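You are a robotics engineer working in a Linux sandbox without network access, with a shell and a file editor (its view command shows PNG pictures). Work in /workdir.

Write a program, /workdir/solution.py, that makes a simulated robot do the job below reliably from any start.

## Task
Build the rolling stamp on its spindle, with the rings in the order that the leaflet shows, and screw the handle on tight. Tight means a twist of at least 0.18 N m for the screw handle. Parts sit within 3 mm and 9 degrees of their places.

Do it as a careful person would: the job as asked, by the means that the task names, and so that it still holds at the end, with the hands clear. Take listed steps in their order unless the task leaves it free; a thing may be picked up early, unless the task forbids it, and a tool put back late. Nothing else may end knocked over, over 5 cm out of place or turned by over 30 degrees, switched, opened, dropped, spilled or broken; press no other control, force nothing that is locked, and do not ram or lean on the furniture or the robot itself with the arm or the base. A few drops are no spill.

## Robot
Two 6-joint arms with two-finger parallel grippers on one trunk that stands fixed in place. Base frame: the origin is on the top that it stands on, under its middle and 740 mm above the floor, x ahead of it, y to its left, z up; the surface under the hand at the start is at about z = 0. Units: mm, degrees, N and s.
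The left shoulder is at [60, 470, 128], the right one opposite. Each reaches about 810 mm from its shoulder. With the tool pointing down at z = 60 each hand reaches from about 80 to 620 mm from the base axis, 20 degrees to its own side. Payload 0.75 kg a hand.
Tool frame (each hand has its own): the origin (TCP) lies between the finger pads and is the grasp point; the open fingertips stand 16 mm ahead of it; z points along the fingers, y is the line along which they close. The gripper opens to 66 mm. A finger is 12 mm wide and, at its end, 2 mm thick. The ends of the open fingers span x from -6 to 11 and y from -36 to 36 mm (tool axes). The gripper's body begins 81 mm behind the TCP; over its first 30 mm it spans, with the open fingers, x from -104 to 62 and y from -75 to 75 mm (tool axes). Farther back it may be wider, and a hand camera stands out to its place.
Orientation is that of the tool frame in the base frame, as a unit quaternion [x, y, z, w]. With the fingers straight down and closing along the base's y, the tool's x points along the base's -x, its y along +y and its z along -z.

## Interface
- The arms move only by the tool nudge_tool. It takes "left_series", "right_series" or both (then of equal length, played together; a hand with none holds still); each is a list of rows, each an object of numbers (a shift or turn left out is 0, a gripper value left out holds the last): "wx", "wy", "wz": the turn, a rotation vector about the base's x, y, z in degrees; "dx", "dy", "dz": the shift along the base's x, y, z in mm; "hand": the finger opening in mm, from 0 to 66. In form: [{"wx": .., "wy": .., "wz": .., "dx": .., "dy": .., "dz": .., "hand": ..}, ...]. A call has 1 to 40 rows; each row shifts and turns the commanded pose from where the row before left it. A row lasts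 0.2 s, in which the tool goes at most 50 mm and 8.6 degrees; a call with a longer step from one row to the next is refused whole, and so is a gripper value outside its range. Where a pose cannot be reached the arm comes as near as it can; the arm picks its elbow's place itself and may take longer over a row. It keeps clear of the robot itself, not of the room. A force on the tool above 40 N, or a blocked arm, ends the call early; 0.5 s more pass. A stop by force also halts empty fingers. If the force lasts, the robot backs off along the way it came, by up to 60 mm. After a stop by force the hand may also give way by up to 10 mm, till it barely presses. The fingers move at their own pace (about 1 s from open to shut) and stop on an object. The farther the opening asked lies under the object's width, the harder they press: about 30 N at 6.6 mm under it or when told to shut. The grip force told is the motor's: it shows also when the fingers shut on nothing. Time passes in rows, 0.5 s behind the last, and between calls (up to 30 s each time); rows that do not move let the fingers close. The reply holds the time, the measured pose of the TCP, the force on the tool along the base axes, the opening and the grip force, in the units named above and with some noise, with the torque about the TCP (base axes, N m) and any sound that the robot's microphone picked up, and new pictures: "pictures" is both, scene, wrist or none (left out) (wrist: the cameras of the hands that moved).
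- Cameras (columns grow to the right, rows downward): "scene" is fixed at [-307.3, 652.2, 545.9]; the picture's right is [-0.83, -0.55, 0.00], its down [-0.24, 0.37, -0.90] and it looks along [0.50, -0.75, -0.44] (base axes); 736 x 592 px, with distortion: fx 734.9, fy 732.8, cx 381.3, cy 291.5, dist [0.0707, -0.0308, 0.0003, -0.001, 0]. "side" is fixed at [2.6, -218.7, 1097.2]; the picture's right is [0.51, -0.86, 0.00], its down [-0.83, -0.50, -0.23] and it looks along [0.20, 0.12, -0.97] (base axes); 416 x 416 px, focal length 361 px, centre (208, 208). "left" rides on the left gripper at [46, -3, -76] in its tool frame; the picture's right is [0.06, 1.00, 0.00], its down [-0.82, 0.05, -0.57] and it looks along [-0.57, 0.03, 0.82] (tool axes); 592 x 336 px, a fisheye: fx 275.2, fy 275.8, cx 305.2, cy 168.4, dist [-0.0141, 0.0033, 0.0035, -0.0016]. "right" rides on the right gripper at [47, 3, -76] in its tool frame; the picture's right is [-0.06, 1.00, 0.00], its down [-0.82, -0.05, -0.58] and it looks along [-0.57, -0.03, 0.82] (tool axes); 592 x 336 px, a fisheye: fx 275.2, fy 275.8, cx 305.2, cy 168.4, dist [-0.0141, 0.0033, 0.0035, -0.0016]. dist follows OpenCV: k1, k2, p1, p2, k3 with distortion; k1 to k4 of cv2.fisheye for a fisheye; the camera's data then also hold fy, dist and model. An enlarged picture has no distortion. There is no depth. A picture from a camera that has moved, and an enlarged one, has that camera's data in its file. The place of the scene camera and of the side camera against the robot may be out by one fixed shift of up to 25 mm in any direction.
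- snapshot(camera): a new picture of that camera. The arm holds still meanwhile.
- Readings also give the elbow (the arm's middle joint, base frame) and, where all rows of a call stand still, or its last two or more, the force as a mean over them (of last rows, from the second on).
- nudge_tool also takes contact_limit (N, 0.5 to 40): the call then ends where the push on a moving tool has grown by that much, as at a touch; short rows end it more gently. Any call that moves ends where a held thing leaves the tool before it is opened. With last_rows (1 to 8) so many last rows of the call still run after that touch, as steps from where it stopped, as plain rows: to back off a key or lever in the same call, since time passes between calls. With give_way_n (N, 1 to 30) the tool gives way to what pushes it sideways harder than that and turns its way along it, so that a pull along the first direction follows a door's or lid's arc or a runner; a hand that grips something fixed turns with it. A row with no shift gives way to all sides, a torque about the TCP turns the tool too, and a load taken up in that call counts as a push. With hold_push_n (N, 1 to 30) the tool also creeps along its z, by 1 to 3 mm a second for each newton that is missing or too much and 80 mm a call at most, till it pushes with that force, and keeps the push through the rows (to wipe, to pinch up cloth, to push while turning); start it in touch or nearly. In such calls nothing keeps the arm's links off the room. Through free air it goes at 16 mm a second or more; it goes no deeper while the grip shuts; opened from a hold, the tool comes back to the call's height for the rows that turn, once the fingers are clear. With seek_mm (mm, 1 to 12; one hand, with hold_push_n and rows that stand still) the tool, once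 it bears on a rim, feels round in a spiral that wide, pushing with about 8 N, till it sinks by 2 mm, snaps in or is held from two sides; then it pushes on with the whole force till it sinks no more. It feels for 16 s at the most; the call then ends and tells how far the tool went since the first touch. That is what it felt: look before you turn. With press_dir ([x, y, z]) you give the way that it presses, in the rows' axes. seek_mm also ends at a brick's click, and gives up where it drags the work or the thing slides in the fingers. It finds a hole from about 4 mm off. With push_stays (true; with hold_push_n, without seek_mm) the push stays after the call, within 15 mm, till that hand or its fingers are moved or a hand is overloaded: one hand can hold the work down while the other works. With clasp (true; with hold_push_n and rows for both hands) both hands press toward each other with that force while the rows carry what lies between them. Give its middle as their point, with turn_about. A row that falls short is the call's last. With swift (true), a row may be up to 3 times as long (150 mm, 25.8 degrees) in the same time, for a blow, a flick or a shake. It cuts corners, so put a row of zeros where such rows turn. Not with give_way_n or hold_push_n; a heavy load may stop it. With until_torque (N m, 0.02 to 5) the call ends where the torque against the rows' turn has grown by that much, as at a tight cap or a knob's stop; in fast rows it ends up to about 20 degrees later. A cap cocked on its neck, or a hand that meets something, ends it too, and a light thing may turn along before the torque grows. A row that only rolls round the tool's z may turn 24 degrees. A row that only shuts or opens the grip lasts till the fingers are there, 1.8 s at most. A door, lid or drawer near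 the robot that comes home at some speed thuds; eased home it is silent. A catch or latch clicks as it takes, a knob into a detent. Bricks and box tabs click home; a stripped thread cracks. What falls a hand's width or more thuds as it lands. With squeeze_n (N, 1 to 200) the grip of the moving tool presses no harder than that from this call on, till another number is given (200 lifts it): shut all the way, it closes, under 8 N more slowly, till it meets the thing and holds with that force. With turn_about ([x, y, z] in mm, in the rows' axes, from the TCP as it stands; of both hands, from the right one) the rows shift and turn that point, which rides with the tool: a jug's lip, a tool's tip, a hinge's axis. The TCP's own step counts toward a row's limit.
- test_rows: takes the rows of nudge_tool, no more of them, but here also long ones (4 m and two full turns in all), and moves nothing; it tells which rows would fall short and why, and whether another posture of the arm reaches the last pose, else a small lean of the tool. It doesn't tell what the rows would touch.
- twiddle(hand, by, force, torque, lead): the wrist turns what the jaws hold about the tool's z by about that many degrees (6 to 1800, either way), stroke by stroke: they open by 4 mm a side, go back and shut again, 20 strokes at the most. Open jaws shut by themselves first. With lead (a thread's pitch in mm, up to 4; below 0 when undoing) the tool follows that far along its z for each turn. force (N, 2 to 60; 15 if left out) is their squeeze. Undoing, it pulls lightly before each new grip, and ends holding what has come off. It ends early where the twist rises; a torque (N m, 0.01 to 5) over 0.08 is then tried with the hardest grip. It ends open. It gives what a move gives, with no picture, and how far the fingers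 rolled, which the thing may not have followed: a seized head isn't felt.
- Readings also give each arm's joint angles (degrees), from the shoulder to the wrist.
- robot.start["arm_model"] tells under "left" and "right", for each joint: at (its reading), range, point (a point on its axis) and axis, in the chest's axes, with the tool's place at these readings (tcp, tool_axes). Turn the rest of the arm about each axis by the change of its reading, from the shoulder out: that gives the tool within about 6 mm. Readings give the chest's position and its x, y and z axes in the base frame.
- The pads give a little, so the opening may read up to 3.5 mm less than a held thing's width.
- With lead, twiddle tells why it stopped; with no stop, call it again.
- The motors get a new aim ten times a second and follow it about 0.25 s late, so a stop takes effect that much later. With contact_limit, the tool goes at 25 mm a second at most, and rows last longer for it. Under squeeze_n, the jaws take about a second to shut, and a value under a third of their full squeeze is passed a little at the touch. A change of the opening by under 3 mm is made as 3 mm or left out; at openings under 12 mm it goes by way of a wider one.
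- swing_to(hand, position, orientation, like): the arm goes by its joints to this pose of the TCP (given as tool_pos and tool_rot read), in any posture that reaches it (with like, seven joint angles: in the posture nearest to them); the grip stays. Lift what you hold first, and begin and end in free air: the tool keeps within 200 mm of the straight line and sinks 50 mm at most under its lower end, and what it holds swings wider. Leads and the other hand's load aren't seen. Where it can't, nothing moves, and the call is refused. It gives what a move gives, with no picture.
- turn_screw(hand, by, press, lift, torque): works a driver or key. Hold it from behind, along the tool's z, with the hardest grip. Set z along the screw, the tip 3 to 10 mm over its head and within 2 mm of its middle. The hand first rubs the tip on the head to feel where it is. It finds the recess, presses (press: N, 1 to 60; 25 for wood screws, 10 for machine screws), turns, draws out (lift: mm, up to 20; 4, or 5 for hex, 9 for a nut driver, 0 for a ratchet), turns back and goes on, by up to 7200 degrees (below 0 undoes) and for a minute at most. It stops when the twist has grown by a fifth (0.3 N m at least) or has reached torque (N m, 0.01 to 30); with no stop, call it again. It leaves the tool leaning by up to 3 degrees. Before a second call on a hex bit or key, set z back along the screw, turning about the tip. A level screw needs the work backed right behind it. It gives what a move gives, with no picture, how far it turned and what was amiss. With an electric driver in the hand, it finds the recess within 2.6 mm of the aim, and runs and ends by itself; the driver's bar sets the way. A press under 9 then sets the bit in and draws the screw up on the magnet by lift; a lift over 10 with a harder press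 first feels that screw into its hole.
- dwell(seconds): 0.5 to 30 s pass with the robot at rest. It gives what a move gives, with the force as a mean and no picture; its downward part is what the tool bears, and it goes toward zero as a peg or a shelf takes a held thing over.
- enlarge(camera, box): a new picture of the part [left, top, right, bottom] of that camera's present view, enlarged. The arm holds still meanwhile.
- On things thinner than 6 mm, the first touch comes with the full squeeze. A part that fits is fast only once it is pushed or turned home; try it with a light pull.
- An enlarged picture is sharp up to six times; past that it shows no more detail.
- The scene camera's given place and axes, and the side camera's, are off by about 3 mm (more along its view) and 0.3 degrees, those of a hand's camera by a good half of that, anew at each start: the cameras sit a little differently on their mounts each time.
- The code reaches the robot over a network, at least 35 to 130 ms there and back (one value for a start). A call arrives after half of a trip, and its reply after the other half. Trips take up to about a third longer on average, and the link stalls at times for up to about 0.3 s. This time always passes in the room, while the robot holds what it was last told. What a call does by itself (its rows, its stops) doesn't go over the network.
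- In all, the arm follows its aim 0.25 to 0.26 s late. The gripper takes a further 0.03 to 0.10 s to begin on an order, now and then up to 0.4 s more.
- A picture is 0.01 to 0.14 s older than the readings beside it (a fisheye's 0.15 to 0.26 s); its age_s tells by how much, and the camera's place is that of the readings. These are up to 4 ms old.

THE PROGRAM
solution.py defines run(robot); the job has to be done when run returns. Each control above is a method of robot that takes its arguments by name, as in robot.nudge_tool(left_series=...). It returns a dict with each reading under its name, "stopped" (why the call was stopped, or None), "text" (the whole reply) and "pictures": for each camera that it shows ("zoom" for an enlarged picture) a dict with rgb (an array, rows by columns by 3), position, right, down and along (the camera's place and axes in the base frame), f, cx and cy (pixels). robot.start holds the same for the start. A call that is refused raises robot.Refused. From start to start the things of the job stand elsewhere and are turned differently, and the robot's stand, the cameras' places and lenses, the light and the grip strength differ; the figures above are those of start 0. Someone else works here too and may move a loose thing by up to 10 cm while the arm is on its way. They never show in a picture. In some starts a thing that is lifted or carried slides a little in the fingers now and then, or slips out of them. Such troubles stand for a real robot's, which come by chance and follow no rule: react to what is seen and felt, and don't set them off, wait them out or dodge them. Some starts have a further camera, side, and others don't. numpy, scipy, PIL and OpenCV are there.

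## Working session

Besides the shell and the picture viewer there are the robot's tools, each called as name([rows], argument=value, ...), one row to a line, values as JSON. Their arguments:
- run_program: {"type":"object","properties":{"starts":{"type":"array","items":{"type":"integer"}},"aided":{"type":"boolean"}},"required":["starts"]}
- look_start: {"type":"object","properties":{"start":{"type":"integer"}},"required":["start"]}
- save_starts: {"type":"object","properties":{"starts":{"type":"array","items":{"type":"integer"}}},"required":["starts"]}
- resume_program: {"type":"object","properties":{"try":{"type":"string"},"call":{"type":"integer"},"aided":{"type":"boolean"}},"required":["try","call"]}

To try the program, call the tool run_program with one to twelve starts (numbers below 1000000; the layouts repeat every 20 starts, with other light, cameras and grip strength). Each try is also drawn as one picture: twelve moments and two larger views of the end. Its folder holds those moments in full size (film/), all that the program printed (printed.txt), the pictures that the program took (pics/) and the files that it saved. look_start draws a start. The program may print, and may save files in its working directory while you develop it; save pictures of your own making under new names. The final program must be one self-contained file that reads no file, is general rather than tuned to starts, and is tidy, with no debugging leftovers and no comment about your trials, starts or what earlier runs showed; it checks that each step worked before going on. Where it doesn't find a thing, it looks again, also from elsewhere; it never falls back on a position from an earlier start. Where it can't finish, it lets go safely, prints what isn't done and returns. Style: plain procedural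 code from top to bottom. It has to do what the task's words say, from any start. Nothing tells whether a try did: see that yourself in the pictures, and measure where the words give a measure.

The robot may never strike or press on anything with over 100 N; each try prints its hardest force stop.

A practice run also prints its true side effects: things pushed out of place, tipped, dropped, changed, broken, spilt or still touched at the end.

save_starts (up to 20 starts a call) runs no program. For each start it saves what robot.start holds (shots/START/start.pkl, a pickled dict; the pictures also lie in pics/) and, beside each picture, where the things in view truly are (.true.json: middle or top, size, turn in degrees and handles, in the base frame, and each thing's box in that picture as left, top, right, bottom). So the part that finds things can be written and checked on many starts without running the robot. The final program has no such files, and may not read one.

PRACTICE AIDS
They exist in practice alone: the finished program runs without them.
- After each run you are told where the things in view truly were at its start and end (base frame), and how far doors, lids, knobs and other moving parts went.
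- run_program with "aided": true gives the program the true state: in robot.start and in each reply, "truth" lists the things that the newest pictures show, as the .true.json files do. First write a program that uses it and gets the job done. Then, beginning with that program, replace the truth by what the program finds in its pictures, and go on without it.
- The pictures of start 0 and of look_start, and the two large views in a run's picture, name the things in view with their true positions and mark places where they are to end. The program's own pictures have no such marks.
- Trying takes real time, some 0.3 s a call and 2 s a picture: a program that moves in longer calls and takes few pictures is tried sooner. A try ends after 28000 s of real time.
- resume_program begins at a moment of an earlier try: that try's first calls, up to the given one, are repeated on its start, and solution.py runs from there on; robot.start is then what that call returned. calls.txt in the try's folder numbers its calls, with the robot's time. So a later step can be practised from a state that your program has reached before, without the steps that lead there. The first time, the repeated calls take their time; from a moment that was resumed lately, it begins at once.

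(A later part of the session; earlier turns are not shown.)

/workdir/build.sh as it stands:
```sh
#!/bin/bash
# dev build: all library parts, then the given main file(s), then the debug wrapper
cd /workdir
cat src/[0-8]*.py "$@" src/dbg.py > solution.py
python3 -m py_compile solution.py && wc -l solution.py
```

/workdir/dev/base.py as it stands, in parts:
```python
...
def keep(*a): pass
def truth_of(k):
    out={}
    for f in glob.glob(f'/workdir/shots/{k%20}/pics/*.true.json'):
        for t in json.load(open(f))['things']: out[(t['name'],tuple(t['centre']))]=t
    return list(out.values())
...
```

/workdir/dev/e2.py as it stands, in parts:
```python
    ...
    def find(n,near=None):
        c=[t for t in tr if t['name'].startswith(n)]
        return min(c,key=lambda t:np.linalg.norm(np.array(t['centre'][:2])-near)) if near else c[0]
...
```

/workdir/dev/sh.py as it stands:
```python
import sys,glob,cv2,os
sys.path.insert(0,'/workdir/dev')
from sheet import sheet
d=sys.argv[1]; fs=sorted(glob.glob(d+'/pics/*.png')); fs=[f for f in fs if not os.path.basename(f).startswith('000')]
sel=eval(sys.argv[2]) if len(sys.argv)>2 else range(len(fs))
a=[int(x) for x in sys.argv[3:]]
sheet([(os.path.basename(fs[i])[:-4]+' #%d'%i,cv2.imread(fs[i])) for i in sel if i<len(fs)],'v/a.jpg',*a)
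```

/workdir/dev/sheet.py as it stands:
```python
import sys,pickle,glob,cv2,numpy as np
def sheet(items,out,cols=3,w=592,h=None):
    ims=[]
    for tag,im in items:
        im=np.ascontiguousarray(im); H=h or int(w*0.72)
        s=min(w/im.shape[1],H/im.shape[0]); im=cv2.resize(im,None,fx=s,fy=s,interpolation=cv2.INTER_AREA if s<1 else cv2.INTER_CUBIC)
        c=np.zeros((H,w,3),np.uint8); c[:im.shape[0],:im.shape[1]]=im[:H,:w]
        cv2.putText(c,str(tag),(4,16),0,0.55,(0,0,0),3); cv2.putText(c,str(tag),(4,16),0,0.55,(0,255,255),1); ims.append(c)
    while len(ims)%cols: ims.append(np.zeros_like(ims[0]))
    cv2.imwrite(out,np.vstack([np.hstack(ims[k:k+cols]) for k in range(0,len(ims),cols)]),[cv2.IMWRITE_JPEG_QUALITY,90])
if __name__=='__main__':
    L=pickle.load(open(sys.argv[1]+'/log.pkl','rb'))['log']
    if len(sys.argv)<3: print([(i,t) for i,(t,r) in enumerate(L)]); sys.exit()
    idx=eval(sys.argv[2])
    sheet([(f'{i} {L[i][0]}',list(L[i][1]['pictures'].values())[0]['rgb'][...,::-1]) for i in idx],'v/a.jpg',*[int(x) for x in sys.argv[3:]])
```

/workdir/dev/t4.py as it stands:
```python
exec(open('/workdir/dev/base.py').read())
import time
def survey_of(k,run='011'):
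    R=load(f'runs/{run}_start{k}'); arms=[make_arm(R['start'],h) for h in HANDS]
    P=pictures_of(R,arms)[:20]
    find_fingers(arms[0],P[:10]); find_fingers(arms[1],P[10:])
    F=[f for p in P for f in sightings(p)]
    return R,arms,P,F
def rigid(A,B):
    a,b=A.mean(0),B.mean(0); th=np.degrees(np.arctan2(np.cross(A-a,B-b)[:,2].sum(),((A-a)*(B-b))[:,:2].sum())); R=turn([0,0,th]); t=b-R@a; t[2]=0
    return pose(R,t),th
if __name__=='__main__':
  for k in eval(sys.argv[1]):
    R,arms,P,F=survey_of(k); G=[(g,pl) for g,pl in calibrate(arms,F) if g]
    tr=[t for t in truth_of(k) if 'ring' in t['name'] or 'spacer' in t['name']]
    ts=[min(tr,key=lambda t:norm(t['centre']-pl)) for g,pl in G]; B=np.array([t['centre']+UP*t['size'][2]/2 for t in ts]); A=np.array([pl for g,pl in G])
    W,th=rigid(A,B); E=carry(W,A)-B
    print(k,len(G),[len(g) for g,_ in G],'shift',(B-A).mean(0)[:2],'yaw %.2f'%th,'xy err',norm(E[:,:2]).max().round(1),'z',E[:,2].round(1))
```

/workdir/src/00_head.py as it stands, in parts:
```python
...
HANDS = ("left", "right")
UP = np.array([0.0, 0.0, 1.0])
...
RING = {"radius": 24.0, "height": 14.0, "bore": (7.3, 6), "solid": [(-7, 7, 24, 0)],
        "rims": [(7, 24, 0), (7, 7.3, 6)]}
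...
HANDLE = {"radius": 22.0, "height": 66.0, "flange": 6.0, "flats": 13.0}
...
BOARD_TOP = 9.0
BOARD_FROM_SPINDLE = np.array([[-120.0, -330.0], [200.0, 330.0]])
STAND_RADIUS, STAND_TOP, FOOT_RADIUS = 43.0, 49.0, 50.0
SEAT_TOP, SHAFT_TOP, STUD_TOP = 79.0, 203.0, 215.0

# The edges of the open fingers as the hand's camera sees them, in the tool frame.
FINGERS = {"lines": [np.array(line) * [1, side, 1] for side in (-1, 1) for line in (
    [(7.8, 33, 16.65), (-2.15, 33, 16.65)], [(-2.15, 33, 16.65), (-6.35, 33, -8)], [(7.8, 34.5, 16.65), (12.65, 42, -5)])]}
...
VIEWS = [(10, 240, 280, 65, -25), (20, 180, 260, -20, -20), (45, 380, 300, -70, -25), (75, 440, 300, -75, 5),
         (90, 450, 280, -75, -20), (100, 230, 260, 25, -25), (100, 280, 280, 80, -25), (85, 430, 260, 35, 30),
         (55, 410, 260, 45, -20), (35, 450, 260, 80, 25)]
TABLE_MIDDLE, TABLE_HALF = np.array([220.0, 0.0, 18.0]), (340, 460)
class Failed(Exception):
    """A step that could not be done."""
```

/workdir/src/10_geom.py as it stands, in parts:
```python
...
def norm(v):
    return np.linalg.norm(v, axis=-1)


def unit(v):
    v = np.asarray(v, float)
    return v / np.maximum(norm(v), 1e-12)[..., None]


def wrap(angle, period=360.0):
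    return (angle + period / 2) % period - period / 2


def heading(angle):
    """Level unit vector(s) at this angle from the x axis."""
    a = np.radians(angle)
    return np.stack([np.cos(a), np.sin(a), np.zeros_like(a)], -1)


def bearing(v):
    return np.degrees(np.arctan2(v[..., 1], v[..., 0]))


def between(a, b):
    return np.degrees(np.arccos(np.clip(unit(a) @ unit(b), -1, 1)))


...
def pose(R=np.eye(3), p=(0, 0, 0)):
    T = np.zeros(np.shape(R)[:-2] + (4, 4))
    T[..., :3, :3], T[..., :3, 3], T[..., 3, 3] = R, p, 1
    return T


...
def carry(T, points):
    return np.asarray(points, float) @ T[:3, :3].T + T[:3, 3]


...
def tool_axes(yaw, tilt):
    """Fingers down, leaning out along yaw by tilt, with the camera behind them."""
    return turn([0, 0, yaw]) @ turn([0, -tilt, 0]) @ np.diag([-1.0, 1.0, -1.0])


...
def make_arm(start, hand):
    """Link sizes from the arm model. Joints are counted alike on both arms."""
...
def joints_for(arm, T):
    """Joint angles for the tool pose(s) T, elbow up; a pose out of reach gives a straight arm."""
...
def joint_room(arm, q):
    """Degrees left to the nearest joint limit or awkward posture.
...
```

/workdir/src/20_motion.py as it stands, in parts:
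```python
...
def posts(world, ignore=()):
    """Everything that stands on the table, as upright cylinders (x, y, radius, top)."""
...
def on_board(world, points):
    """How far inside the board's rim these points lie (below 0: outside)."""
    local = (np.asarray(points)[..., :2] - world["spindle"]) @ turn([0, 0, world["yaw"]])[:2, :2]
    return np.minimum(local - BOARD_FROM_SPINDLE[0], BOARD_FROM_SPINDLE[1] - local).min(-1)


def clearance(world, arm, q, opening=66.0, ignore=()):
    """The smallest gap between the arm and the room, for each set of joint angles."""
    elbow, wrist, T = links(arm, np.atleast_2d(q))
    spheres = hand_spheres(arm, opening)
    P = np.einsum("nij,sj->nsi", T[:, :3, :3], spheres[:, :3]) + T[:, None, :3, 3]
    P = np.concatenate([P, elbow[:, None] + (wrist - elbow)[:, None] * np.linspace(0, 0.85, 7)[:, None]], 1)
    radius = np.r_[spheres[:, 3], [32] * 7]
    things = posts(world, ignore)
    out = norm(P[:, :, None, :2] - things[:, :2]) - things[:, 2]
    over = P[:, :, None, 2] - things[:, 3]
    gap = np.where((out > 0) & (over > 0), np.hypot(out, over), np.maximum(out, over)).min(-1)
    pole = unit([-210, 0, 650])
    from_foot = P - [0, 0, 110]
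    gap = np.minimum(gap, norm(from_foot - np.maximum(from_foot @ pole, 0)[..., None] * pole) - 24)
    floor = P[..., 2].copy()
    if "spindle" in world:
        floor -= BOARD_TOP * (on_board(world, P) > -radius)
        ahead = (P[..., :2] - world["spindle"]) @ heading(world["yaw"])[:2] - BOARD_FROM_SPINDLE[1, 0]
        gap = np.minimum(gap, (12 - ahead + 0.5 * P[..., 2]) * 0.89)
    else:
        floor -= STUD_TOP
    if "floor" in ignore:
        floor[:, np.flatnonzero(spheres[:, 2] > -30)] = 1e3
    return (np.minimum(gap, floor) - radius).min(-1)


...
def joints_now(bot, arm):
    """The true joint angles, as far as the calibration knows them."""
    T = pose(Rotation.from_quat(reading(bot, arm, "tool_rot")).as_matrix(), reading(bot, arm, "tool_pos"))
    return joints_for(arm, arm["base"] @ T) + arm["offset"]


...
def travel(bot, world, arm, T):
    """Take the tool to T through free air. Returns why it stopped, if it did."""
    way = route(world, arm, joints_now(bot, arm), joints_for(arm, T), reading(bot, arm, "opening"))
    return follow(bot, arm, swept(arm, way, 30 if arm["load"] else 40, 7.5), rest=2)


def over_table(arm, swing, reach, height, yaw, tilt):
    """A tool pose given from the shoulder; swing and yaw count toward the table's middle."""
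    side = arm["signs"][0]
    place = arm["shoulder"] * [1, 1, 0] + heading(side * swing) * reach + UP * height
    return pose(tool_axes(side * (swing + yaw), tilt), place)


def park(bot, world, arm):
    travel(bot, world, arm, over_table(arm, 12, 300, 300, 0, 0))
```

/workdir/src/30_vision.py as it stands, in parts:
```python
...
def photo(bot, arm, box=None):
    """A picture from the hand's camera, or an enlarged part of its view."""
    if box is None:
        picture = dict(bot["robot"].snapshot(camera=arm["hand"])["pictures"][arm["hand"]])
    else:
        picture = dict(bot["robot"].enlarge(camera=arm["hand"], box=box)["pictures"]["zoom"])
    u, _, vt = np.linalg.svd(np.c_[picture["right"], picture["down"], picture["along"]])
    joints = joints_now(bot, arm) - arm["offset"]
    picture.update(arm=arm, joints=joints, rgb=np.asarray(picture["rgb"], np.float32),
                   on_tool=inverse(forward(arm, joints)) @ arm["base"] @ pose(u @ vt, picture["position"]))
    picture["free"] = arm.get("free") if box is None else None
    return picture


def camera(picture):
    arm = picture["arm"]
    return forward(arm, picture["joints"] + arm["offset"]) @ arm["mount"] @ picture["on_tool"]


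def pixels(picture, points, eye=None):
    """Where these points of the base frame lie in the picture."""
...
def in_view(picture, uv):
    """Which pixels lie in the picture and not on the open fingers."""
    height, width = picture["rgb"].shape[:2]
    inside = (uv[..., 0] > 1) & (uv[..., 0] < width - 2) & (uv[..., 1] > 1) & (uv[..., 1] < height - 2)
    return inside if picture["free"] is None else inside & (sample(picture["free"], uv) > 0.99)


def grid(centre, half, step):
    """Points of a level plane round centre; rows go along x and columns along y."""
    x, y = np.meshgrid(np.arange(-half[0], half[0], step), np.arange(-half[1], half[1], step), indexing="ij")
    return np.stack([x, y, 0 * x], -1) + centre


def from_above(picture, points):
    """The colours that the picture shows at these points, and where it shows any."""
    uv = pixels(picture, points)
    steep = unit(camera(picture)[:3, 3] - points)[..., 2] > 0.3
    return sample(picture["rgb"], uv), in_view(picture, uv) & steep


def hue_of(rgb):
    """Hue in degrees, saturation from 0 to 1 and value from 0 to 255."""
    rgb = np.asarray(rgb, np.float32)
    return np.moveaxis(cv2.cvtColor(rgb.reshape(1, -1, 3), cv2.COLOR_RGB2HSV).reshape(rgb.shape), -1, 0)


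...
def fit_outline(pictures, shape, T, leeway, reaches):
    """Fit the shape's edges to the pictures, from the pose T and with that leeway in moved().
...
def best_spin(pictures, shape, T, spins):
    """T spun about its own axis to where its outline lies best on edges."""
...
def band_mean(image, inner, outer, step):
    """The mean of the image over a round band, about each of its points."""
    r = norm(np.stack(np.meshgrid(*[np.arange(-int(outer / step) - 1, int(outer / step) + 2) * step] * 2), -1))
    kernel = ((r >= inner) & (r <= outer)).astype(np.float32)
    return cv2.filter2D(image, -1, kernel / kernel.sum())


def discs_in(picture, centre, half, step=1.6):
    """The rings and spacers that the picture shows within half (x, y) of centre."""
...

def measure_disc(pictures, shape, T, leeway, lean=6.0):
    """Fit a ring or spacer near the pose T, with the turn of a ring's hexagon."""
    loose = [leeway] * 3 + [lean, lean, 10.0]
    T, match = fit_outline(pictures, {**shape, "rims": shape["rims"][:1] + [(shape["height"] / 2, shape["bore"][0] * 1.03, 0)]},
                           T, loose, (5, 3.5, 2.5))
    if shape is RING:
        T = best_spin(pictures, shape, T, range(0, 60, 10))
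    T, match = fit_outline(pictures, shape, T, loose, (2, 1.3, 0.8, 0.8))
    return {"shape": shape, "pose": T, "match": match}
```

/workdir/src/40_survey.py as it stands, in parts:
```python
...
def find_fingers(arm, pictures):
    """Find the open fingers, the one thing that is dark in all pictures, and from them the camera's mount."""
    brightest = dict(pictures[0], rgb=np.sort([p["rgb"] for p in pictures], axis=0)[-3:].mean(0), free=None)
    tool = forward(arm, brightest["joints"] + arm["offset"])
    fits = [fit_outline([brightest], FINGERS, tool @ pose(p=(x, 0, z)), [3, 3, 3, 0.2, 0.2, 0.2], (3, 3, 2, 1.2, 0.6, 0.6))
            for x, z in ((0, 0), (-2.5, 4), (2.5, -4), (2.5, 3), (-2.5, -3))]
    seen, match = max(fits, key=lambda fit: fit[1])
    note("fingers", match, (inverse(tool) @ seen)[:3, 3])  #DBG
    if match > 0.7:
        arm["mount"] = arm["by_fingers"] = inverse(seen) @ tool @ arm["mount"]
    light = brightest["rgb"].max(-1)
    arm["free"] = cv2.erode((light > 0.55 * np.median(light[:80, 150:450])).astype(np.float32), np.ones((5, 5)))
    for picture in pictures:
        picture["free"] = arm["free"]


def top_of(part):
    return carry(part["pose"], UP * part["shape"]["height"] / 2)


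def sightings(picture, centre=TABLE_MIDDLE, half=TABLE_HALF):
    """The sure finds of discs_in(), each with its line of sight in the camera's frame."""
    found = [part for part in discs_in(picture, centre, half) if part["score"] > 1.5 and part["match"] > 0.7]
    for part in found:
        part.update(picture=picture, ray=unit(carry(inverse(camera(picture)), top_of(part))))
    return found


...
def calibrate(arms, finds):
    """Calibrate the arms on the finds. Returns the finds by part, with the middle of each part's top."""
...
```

```bash
cd /workdir; cat > dev/t7.py <<'EOF'
exec(open('/workdir/dev/t4.py').read().split("if __name__")[0])
def note(*a): pass
items=[]; crops=[]
for k in (23,28,21,29):
    R,arms,P,F=survey_of(k); G=calibrate(arms,F)
    pl=grid(np.array([220,0,9.]),TABLE_HALF,2.0); V=[from_above(p,pl) for p in P]
    S=np.array([np.where(m[...,None],c,np.nan) for c,m in V])
    import warnings; warnings.simplefilter('ignore')
    items.append((k,np.nan_to_num(np.nanmedian(S,0)).astype(np.uint8)[::-1,::-1,::-1]))
    if k in (23,28):
        for t in truth_of(k):
            if 'spacer' in t['name'] and (t['tilt'] or min(norm(pl_-t['centre']) for g,pl_ in G)>15):
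                print(k,t['centre'],t['tilt'])
                for p in P:
                    uv=pixels(p,np.array([t['centre']],float))
                    if in_view(p,uv)[0]:
                        D=discs_in(p,np.array([*t['centre'][:2],18.]),(20,20)); u,v=uv[0].astype(int)
                        crops.append((' '.join('%.1f %.2f'%(d['score'],d['match']) for d in D),p['rgb'][max(v-30,0):v+30,max(u-30,0):u+30,::-1].astype(np.uint8)))
sheet(items,'v/a.jpg',2,920,680); sheet(crops,'v/b.jpg',10,160,160)
EOF
python3 dev/t7.py
```

```text
23 [98.0, -227.0, 10.0] 22
28 [190.0, -284.0, 9.0] 16
```

View /workdir/v/a.jpg

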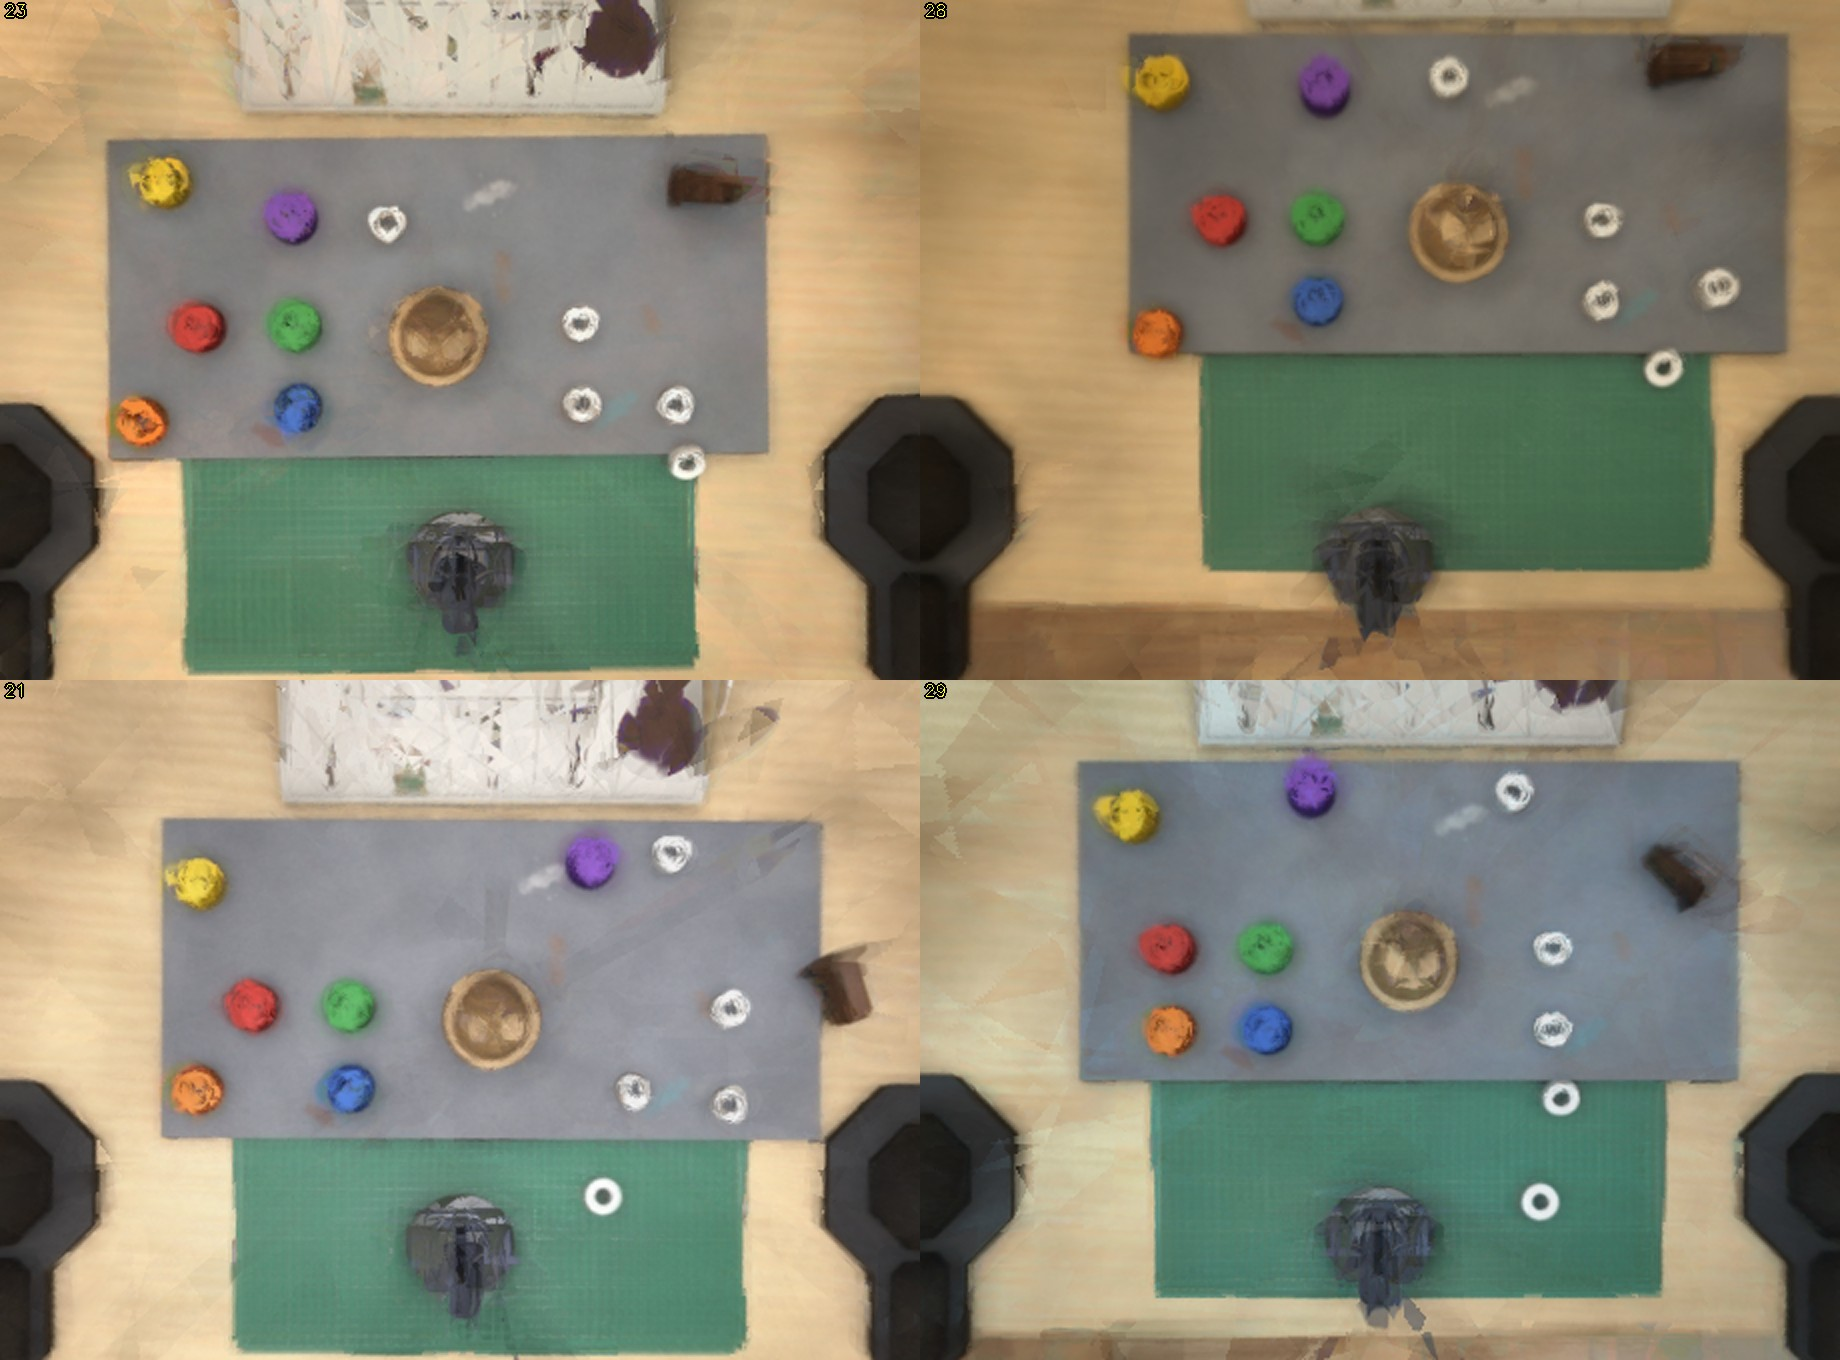

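View /workdir/v/b.jpg

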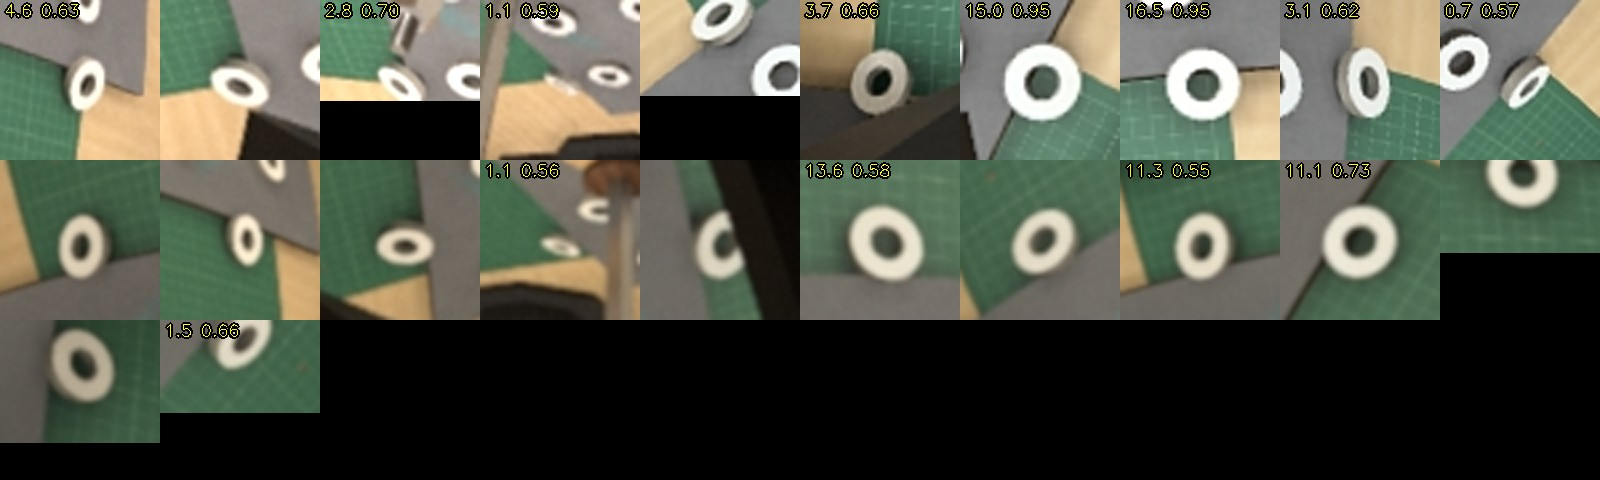

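```bash
cd /workdir; python3 - <<'EOF'
s=open('src/30_vision.py').read()
a=s.index('def measure_disc')
s=s[:a]+'''def measure_disc(pictures, shape, T, leeway, lean=12.0):
    """Fit a ring or spacer near the pose T, with the turn of a ring's hexagon."""
    loose = [leeway] * 3 + [lean, lean, 10.0]
    top = {**shape, "rims": shape["rims"][:2]}
    rounded = {**shape, "rims": [shape["rims"][0], (shape["height"] / 2, 1.03 * shape["bore"][0], 0)]}
    T, _ = fit_outline(pictures, rounded, T, loose, (5, 3.5, 2.5))
    if shape is RING:
        T = best_spin(pictures, shape, T, range(0, 60, 10))
    T, match = fit_outline(pictures, top, T, loose, (2, 1.3, 0.8, 0.8))
    return {"shape": shape, "pose": T, "match": match}


'''
s=s.replace('picture["free"] = arm.get("free")','picture["free"] = arm["free"]')
open('src/30_vision.py','w').write(s)
s=open('src/00_head.py').read()
s=s.replace('''SEAT_TOP, SHAFT_TOP, STUD_TOP = 79.0, 203.0, 215.0
''','''SEAT_TOP, SHAFT_TOP, STUD_TOP = 79.0, 203.0, 215.0
STAND = {"solid": [(9, 13, 50, 0), (13, 49, 43, 0), (49, 73, 13, 6), (73, 79, 22, 0), (79, 203, 7, 6)],
         "rims": [(13, 50, 0), (49, 43, 0), (79, 22, 0)], "walls": [(13, 49, 43, 0)]}
''')
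open('src/00_head.py','w').write(s)
open('src/40_survey.py','a').write('''def mosaic(pictures, plane):
    """The median colour that the pictures show at each point of a plane (0 where none shows it)."""
    views = [from_above(picture, plane) for picture in pictures]
    ordered = np.sort([np.where(shown[..., None], rgb, 999) for rgb, shown in views], axis=0)
    middle = np.sum([shown for _, shown in views], axis=0) // 2
    return np.take_along_axis(ordered, np.minimum(middle, len(views) - 1)[None, ..., None], 0)[0] % 999


def peak(score, plane):
    return plane[np.unravel_index(score.argmax(), score.shape)]


def find_board(world, pictures):
    """Find the wooden stand that holds the spindle, and how the grey board round it is turned."""
    plane = grid(TABLE_MIDDLE * [1, 1, 0] + UP * BOARD_TOP, TABLE_HALF, 3.0)
    rgb = mosaic(pictures, plane)
    warmth = np.clip(rgb[..., 0] - rgb[..., 2], 0, 50)
    middle = peak(band_mean(warmth, 0, 46, 3.0) - band_mean(warmth, 55, 66, 3.0), plane)
    T, match = fit_outline(pictures, STAND, pose(p=middle * [1, 1, 0]), [8, 8, 0.3, 0.1, 0.1, 0.1], (6, 4, 2, 1, 1))
    note("stand", T[:3, 3], match)  #DBG
    if match < 0.45:
        raise Failed("the spindle's stand was not found")
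    world["spindle"] = T[:2, 3]
    grey = np.median(rgb[np.abs(norm(plane[..., :2] - T[:2, 3]) - 80) < 20], axis=0)
    is_grey = (norm(unit(rgb) - unit(grey)) < 0.08) & (np.abs(np.log(norm(rgb) + 1) - np.log(norm(grey))) < 0.45)
    covered = lambda yaw: (on_board({**world, "yaw": yaw}, plane[is_grey]) > 0).sum()
    world["yaw"] = max(np.arange(-90, 90, 3.0), key=covered)
    world["yaw"] = max(world["yaw"] + np.arange(-3, 3, 0.25), key=covered)


def spot_handle(world, pictures):
    """Where a dark brown thing of the handle's size lies, or None."""
    plane = grid(TABLE_MIDDLE * [1, 1, 0] + UP * 24, TABLE_HALF, 3.0)
    rgb = mosaic(pictures, plane)
    light = np.median(rgb.max(-1)[on_board(world, plane) > 0])
    hue, saturation, value = hue_of(rgb)
    brown = (np.abs(wrap(hue - 15)) < 22) & (saturation > 0.25) & (value < 0.85 * light)
    for x, y, radius, _ in posts({**world, "loose": [p for p in world["loose"] if p["shape"] is not HANDLE]}):
        brown &= norm(plane[..., :2] - (x, y)) > radius + 8
    brown = brown.astype(np.float32)
    score = band_mean(brown, 0, 18, 3.0) - 3 * band_mean(brown, 55, 70, 3.0)
    score[ahead_of_board(world, plane) > 25] = 0
    note("handle spot", peak(score, plane), score.max())  #DBG
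    return peak(score, plane) if score.max() > 0.3 else None


def survey(bot, world, arms):
    """Look over the whole table with both hands. Returns the pictures."""
    pictures = []
    for arm in arms:
        park(bot, world, arm)
    for arm in arms:
        taken = []
        for view in VIEWS:
            travel(bot, world, arm, over_table(arm, *view))
            taken.append(photo(bot, arm))
        park(bot, world, arm)
        find_fingers(arm, taken)
        pictures += taken
    return pictures


def lying_at(group, top):
    """The part that a group of finds shows, with its top's middle at top."""
    best = max(group, key=lambda find: find["match"] * unit(camera(find["picture"])[:3, 3] - top)[2])
    shape = best["shape"]
    start = pose(best["pose"][:3, :3], top - UP * shape["height"] / 2)
    part = measure_disc([find["picture"] for find in group], shape, start, 2.0)
    return {**part, "colour": np.median([find["colour"] for find in group], axis=0)}


''')
s=open('src/20_motion.py').read()
s=s.replace('''def clearance(''','''def ahead_of_board(world, points):
    """How far beyond the board's far edge, toward the leaflet, these points lie."""
    return (points[..., :2] - world["spindle"]) @ heading(world["yaw"])[:2] - BOARD_FROM_SPINDLE[1, 0]


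def clearance(''')
s=s.replace('''        ahead = (P[..., :2] - world["spindle"]) @ heading(world["yaw"])[:2] - BOARD_FROM_SPINDLE[1, 0]
        gap = np.minimum(gap, (12 - ahead + 0.5 * P[..., 2]) * 0.89)''','''        gap = np.minimum(gap, (12 - ahead_of_board(world, P) + 0.5 * P[..., 2]) * 0.89)''')
open('src/20_motion.py','w').write(s)
EOF
cat > dev/t8.py <<'EOF'
exec(open('/workdir/dev/t4.py').read().split("if __name__")[0])
def note(*a):
    if a[0] not in ('fingers','adjust'): print(*a,end=' ')
for k in eval(sys.argv[1]):
    R,arms,P,F=survey_of(k,*sys.argv[2:]); G=[(g,pl) for g,pl in calibrate(arms,F) if g]
    tr=[t for t in truth_of(k) if 'ring' in t['name'] or 'spacer' in t['name']]
    ts=[min(tr,key=lambda t:norm(t['centre']-pl)) for g,pl in G]; B=np.array([t['centre']+UP*t['size'][2]/2 for t in ts]); A=np.array([pl for g,pl in G])
    W,th=rigid(A,B); world={'loose':[lying_at(g,pl) for g,pl in G],'top':SEAT_TOP}
    find_board(world,P); h=spot_handle(world,P); T={t['name']:t for t in truth_of(k)}
    print('\n',k,len(G),[len(g) for g,_ in G],'spindle err',carry(W,[*world['spindle'],0])[:2]-T['stamp spindle']['centre'][:2],'yaw %.2f'%(world['yaw']+th),'handle',carry(W,h)-T['screw handle']['centre'])
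    print('   ',[(t['name'][0],round(float(norm(carry(W,p['pose'][:3,3])-t['centre'])),1),round(between(p['pose'][:3,2],UP)),t['tilt'],round(wrap(bearing(p['pose'][:3,0])+th-t['yaw']-90,60)) if p['shape'] is RING else '',round(hue_of(p['colour'])[0].item())) for p,t in zip(world['loose'],ts)])
EOF
python3 dev/t8.py "range(20,30)"
```

```text
stand [225.23  19.44  -0.  ] 0.7796775769418661 handle spot [ 366. -271.   24.] 0.85386163 
 20 11 [8, 14, 12, 6, 9, 10, 7, 10, 8, 11, 8] spindle err [ 0.   -0.03] yaw -0.06 handle [16.73 13.   -3.  ]
    [('p', 0.3, 1, 0, -1, 276), ('w', 0.3, 5, 0, '', 53), ('g', 0.1, 1, 0, -1, 117), ('w', 0.7, 5, 0, '', 62), ('w', 0.5, 6, 0, '', 52), ('r', 0.1, 0, 0, 2, 5), ('y', 0.3, 0, 0, 0, 52), ('w', 0.4, 5, 0, '', 51), ('b', 0.3, 0, 0, 2, 219), ('o', 0.2, 0, 0, 6, 29), ('w', 0.5, 5, 0, '', 53)]
stand [219.52 -32.59   0.15] 0.7955056179775281 handle spot [ 234. -376.   24.] 1.0 
 21 11 [8, 9, 8, 8, 10, 13, 10, 9, 12, 7, 8] spindle err [ 0.04 -0.16] yaw -0.24 handle [-10.9  -3.5   1. ]
    [('w', 0.6, 4, 0, '', 139), ('w', 0.3, 4, 0, '', 19), ('y', 0.2, 1, 0, -1, 49), ('b', 0.2, 0, 0, 0, 221), ('r', 0.2, 0, 0, 0, 2), ('g', 0.4, 1, 0, 0, 125), ('p', 0.2, 1, 0, -1, 270), ('w', 0.3, 4, 0, '', 1), ('w', 0.2, 4, 0, '', 21), ('w', 0.3, 4, 0, '', 6), ('o', 0.3, 1, 0, -2, 27)]
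stand [225.16  22.9    0.11] 0.779277108433735 handle spot [ 375. -250.   24.] 1.0 
 22 12 [12, 13, 7, 13, 9, 8, 10, 4, 7, 11, 10, 2] spindle err [-0.01 -0.33] yaw -0.06 handle [-4.83  2.32 -3.  ]
    [('p', 0.5, 1, 0, -1, 281), ('g', 0.4, 1, 0, -1, 111), ('w', 0.5, 5, 0, '', 41), ('w', 0.6, 4, 0, '', 50), ('w', 0.7, 3, 0, '', 51), ('w', 0.4, 4, 0, '', 34), ('r', 0.4, 0, 0, 0, 6), ('y', 0.6, 0, 0, 1, 50), ('b', 0.2, 0, 0, 1, 220), ('o', 0.3, 0, 0, 2, 25), ('w', 0.7, 6, 0, '', 56), ('y', 4.4, 1, 0, 11, 56)]
stand [222.45  20.87   0.29] 0.8116213683223993 handle spot [ 369. -232.   24.] 0.9777554 
 23 11 [10, 13, 13, 5, 11, 6, 10, 9, 7, 7, 11] spindle err [0.22 0.03] yaw 0.02 handle [ 2.63 10.93 -3.  ]
    [('p', 0.2, 1, 0, 1, 277), ('w', 0.5, 4, 0, '', 75), ('g', 0.4, 1, 0, 0, 120), ('w', 0.7, 20, 22, '', 47), ('w', 0.4, 5, 0, '', 44), ('y', 0.2, 1, 0, -22, 47), ('w', 0.3, 5, 0, '', 36), ('r', 0.2, 0, 0, -1, 4), ('o', 0.3, 0, 0, 2, 25), ('b', 0.3, 0, 0, 1, 222), ('w', 0.4, 4, 0, '', 108)]
stand [219.04 -31.14   0.2 ] 0.8147497805092186 handle spot [ 402. -295.   24.] 0.9823009 
 24 11 [9, 7, 9, 8, 9, 10, 11, 12, 9, 10, 11] spindle err [ 0.  -0.1] yaw 0.26 handle [ 3.03 -7.92 -3.  ]
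    [('w', 0.5, 4, 0, '', 133), ('o', 0.3, 1, 0, 0, 25), ('w', 0.3, 4, 0, '', 151), ('y', 0.3, 0, 0, -1, 47), ('w', 0.4, 4, 0, '', 30), ('b', 0.1, 0, 0, 0, 222), ('r', 0.2, 1, 0, 0, 2), ('g', 0.3, 0, 0, -1, 123), ('p', 0.1, 1, 0, -3, 270), ('w', 0.4, 4, 0, '', 161), ('w', 0.3, 4, 0, '', 5)]
stand [224.65  23.87   0.11] 0.7693807898586056 handle spot [ 363. -241.   24.] 0.92035395 
 25 11 [7, 13, 13, 7, 6, 8, 10, 10, 6, 11, 8] spindle err [-0.05 -0.01] yaw -0.45 handle [-14.8  -11.97  -3.  ]
    [('w', 0.3, 5, 0, '', 69), ('g', 0.1, 1, 0, 4, 120), ('w', 0.6, 6, 0, '', 52), ('w', 0.6, 5, 0, '', 50), ('y', 0.3, 1, 0, 4, 48), ('w', 0.6, 7, 0, '', 48), ('p', 0.2, 1, 0, -1, 273), ('r', 0.1, 0, 0, 6, 4), ('b', 0.2, 0, 0, 0, 222), ('o', 0.3, 1, 0, 2, 24), ('w', 0.7, 6, 0, '', 24)]
stand [324.91  20.13   0.1 ] 0.8290208016235413 handle spot [ 465. -241.   24.] 0.9158085 
 26 11 [9, 14, 10, 9, 8, 7, 8, 11, 7, 7, 5] spindle err [-0.05 -0.04] yaw 0.12 handle [21.28  0.9  -3.  ]
    [('g', 0.5, 1, 0, -2, 116), ('w', 0.6, 5, 0, '', 51), ('w', 0.6, 6, 0, '', 43), ('r', 0.2, 0, 0, 3, 5), ('w', 0.5, 4, 0, '', 50), ('b', 0.2, 1, 0, 10, 222), ('o', 0.5, 1, 0, 1, 24), ('w', 0.3, 4, 0, '', 43), ('p', 0.2, 1, 0, 0, 278), ('y', 0.2, 0, 0, 1, 45), ('w', 0.6, 5, 0, '', 54)]
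stand [322.1   19.94  -0.03] 0.8145161290322581 handle spot [ 387. -283.   24.] 1.0 
 27 11 [9, 12, 14, 8, 7, 8, 9, 7, 7, 5, 8] spindle err [-0.05 -0.07] yaw -0.22 handle [13.   -9.98 -3.  ]
    [('g', 0.2, 1, 0, 0, 113), ('b', 0.1, 1, 0, 0, 219), ('w', 0.3, 3, 0, '', 49), ('w', 0.2, 3, 0, '', 61), ('r', 0.2, 1, 0, 0, 5), ('w', 0.2, 2, 0, '', 48), ('o', 0.1, 0, 0, 1, 26), ('w', 0.4, 3, 0, '', 34), ('p', 0.2, 1, 0, 2, 283), ('y', 0.2, 0, 0, -1, 44), ('w', 0.1, 3, 0, '', 43)]
stand [325.89 -79.69   0.03] 0.7809756097560976 handle spot [ 489. -304.   24.] 0.99115044 
 28 11 [11, 9, 6, 5, 11, 11, 9, 4, 8, 7, 2] spindle err [ 0.09 -0.21] yaw 0.05 handle [ 0.41 -1.36 -3.  ]
    [('r', 0.1, 0, 0, 0, 5), ('w', 0.8, 5, 0, '', 43), ('w', 1.0, 4, 0, '', 39), ('w', 0.7, 5, 0, '', 42), ('o', 0.1, 1, 0, 3, 24), ('b', 0.1, 0, 0, 4, 220), ('g', 0.8, 3, 0, 0, 114), ('y', 0.2, 1, 0, -4, 44), ('w', 1.1, 5, 0, '', 41), ('p', 0.4, 1, 0, -1, 281), ('w', 1.0, 16, 16, '', 40)]
stand [278.1  -29.76   0.04] 0.8202137998056366 handle spot [ 363. -289.   24.] 0.7256637 
 29 11 [11, 11, 8, 10, 13, 7, 14, 12, 9, 9, 9] spindle err [0.15 0.04] yaw 0.01 handle [ 3.11  2.82 -3.  ]
    [('w', 0.7, 4, 0, '', 197), ('r', 0.2, 0, 0, 0, 2), ('w', 0.6, 4, 0, '', 197), ('g', 0.1, 1, 0, 0, 133), ('w', 0.6, 4, 0, '', 188), ('y', 0.3, 0, 0, 1, 48), ('b', 0.1, 0, 0, 0, 220), ('o', 0.1, 0, 0, 1, 27), ('w', 0.4, 13, 16, '', 195), ('w', 0.3, 4, 0, '', 180), ('p', 0.3, 1, 0, 4, 259)]
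```

```bash
cd /workdir; python3 - <<'EOF'
s=open('src/30_vision.py').read()
s=s.replace('''def camera(picture):''','''def close_up(bot, arm, point, radius):
    """An enlarged picture of what lies within radius of this point."""
    view = dict(arm["lens"], joints=joints_now(bot, arm) - arm["offset"])
    half = np.clip(view["f"] * radius / norm(point - camera(view)[:3, 3]), 50, 150)
    size = np.array(view["rgb"].shape[1::-1])
    corner = np.clip(pixels(view, point) - half, 0, size - 2 * half)
    return photo(bot, arm, [int(v) for v in (*corner, *(corner + 2 * half))])


def camera(picture):''')
s=s.replace('''    picture["free"] = arm["free"] if box is None else None
''','''    picture["free"] = arm["free"] if box is None else None
    if box is None:
        arm["lens"] = picture
''')
open('src/30_vision.py','w').write(s)
open('src/40_survey.py','a').write('''def take_stock(bot, world, arms):
    """Survey the table, calibrate the arms, and note where the spindle and the loose parts are."""
    pictures = survey(bot, world, arms)
    groups = calibrate(arms, [find for picture in pictures for find in sightings(picture)])
    find_board(world, pictures)
    world["loose"] = []
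    for group, top in sorted(groups, key=lambda g: -len(g[0])):
        if len(group) > 1 and all(norm(top - top_of(part)) > 25 for part in world["loose"]):
            world["loose"].append(lying_at(group, top))
    return pictures


def looking_at(arm, point, distance, yaw, tilt):
    """The tool pose from which the camera sees this point just beyond the fingertips."""
    R = tool_axes(yaw, tilt)
    return pose(R, point - R @ (arm["lens"]["on_tool"][:3, 3] + distance * unit([-0.3, 0, 1])))


''')
EOF
cat > dev/s2.py <<'EOF'
def go_look(bot,world,arm,point,dist,yaws,tilts,radius,tag):
    base=bearing(point-arm['shoulder']); best=None
    for d in (dist,dist+30,dist+60,dist+100):
      for y in yaws:
        for t in tilts:
            T=looking_at(arm,point,d,base+y,t); q=joints_for(arm,T)
            if joint_room(arm,q)>4 and clearance(world,arm,q)[0]>18:
                try: travel(bot,world,arm,T)
                except Failed: continue
                p=close_up(bot,arm,point,radius); keep('pic',(tag,d,y,t)); note(tag,d,y,t); return p
    note('no view',tag)
def run(robot):
    bot={"robot":robot,"reply":robot.start}
    arms=[make_arm(robot.start,h) for h in HANDS]
    world={"loose":[],"top":SEAT_TOP}
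    P=take_stock(bot,world,arms); h=spot_handle(world,P)
    keep('arms',[{k:v for k,v in a.items() if k not in ('free','lens')} for a in arms]); keep('world',pickle.loads(pickle.dumps(world))); keep('handle',h)
    world['loose'].append({'shape':HANDLE,'pose':pose(p=h+UP*20)})
    L,R=arms; S=np.array([*world['spindle'],0])
    for y,t in ((0,[-15,0]),(70,[10,0]),(-70,[10,0]),(0,[35,25]),(130,[20,10,0]),(-130,[20,10,0])): go_look(bot,world,R,h,170,[y],t,55,'handle')
    for t in (35,45): go_look(bot,world,R,S+[258,-80,65],330,[-30,-45,-15],[t,t-10],150,'leaflet')
    park(bot,world,R)
    for y in (0,35,-35):
        go_look(bot,world,L,S+UP*200,130,[y],[30,40],30,'tip'); close_up(bot,L,S+UP*70,60); keep('pic',('stand',))
    seen=0
    for part in world['loose']:
        if part['shape'] is HANDLE or part['pose'][1,3]<-60: continue
        go_look(bot,world,L,top_of(part),135,[0,30,-30],[30,20,40],40,'disc')
    park(bot,world,L)
EOF
./build.sh dev/s2.py
```

```text
910 solution.py
```

run_program(starts=[42,46], aided=true)

```text
start 42: the program ran to its end; ended at 175 s after 86 calls; force stops 0; side effects: none; picture: runs/012_start42/film.png
truly, at the start (base frame, mm): red stamp ring middle [235.0, 255.0, 16.0], turned -90.0 degrees; white spacer middle [155.0, -120.0, 13.0], turned 90.0 degrees; blue stamp ring middle [155.0, 160.0, 16.0], turned -73.0 degrees; white spacer middle [257.0, -246.0, 13.0], turned -93.0 degrees; yellow stamp ring middle [356.0, 296.0, 16.0], turned 140.0 degrees; white spacer middle [235.0, -120.0, 13.0], turned 90.0 degrees; green stamp ring middle [235.0, 160.0, 16.0], turned -39.0 degrees; white spacer middle [-44.0, -166.0, 4.0], turned -103.0 degrees; orange stamp ring middle [155.0, 255.0, 16.0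], turned -22.0 degrees; white spacer middle [391.0, -19.0, 13.0], turned 168.0 degrees; purple stamp ring middle [358.0, 149.0, 16.0], turned -125.0 degrees; screw handle middle [377.0, -257.0, 27.0], turned 35.0 degrees; stamp spindle middle [225.0, 20.0, 114.0], turned -90.0 degrees; rolling stamp work board middle [265.0, 20.0, 25.0], turned -90.0 degrees; rolling stamp leaflet middle [540.0, 20.0, 133.0], turned -90.0 degrees
truly, at the end (base frame, mm): red stamp ring middle [235.0, 255.0, 16.0], turned -90.0 degrees; white spacer middle [155.0, -120.0, 13.0], turned 90.0 degrees; blue stamp ring middle [155.0, 160.0, 16.0], turned -73.0 degrees; white spacer middle [257.0, -246.0, 13.0], turned -93.0 degrees; yellow stamp ring middle [356.0, 296.0, 16.0], turned 140.0 degrees; white spacer middle [235.0, -120.0, 13.0], turned 90.0 degrees; green stamp ring middle [235.0, 160.0, 16.0], turned -39.0 degrees; white spacer middle [-44.0, -166.0, 4.0], turned -103.0 degrees; orange stamp ring middle [155.0, 255.0, 16.0], turned -22.0 degrees; white spacer middle [391.0, -19.0, 13.0], turned 168.0 degrees; purple stamp ring middle [358.0, 149.0, 16.0], turned -125.0 degrees; screw handle middle [377.0, -257.0, 27.0], turned 35.0 degrees

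start 46: the program ran to its end; ended at 171 s after 84 calls; force stops 0; side effects: none; picture: runs/012_start46/film.png
truly, at the start (base frame, mm): red stamp ring middle [335.0, 255.0, 16.0], turned -90.0 degrees; white spacer middle [255.0, -120.0, 13.0], turned 90.0 degrees; blue stamp ring middle [266.0, 329.0, 16.0], turned -19.0 degrees; white spacer middle [161.0, -218.0, 4.0], turned 39.0 degrees; yellow stamp ring middle [424.0, 317.0, 16.0], turned -14.0 degrees; white spacer middle [335.0, -120.0, 13.0], turned 90.0 degrees; green stamp ring middle [335.0, 160.0, 16.0], turned -39.0 degrees; white spacer middle [365.0, -246.0, 13.0], turned 46.0 degrees; orange stamp ring middle [132.0, 306.0, 7.0], turned 116.0 degrees; white spacer middle [476.0, 62.0, 13.0], turned 130.0 degrees; purple stamp ring middle [467.0, 162.0, 16.0], turned 102.0 degrees; screw handle middle [442.0, -243.0, 27.0], turned -91.0 degrees; stamp spindle middle [325.0, 20.0, 114.0], turned -90.0 degrees; rolling stamp work board middle [365.0, 20.0, 25.0], turned -90.0 degrees; rolling stamp leaflet middle [641.0, -52.0, 133.0], turned -89.0 degrees
truly, at the end (base frame, mm): red stamp ring middle [335.0, 255.0, 16.0], turned -90.0 degrees; white spacer middle [255.0, -120.0, 13.0], turned 90.0 degrees; blue stamp ring middle [266.0, 329.0, 16.0], turned -19.0 degrees; white spacer middle [161.0, -218.0, 4.0], turned 39.0 degrees; yellow stamp ring middle [424.0, 317.0, 16.0], turned -14.0 degrees; white spacer middle [335.0, -120.0, 13.0], turned 90.0 degrees; green stamp ring middle [335.0, 160.0, 16.0], turned -39.0 degrees; white spacer middle [365.0, -246.0, 13.0], turned 46.0 degrees; orange stamp ring middle [132.0, 306.0, 7.0], turned 116.0 degrees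; white spacer middle [476.0, 62.0, 13.0], turned 130.0 degrees; purple stamp ring middle [467.0, 162.0, 16.0], turned 102.0 degrees; screw handle middle [442.0, -243.0, 27.0], turned -91.0 degrees; stamp spindle middle [325.0, 20.0, 114.0], turned -90.0 degrees
```

```bash
cd /workdir; cut -c1-200 runs/012_start42/log.txt; python3 dev/sh.py runs/012_start42 "range(20,36)" 4 480 480
```

```text
  23   43.2 fingers 1.0 [ 1.4  -0.23 -0.95]
  44   80.4 fingers 1.0 [-2.02 -2.16  1.4 ]
  44   80.4 adjust 11 108 median 0.15 out 0 [-0.02  0.14  0.38  1.81  0.52 -1.3   0.01  0.82 -0.53 -0.08 -0.11 -0.01 -0.12 -0.68  0.95  0.13 -0.23 -0.  ] [-0.11 -0.12 -0.46  1.61 -0.5   1.05 -0.01 -0.
  44   80.4 stand [226.15  22.83   0.09] 0.7888015717092338
  44   80.4 handle spot [ 375. -250.   24.] 1.0
  46   99.6 handle 170 0 0
  48  103.3 handle 170 70 10
  50  109.1 handle 170 -70 10
  52  113.4 handle 170 0 35
  54  119.3 handle 170 130 20
  57  129.3 handle 170 -130 20
  59  133.8 leaflet 330 -30 35
  61  135.6 leaflet 330 -30 45
  64  142.8 tip 130 0 30
  67  145.3 tip 130 35 30
  70  149.1 tip 130 -35 30
  73  152.7 disc 135 0 30
  75  154.8 disc 135 0 30
  77  158.3 disc 165 -30 40
  79  162.0 disc 135 0 30
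  81  165.3 disc 135 -30 40
  83  169.2 disc 135 30 20
  85  171.9 disc 135 0 30
```

View /workdir/v/a.jpg

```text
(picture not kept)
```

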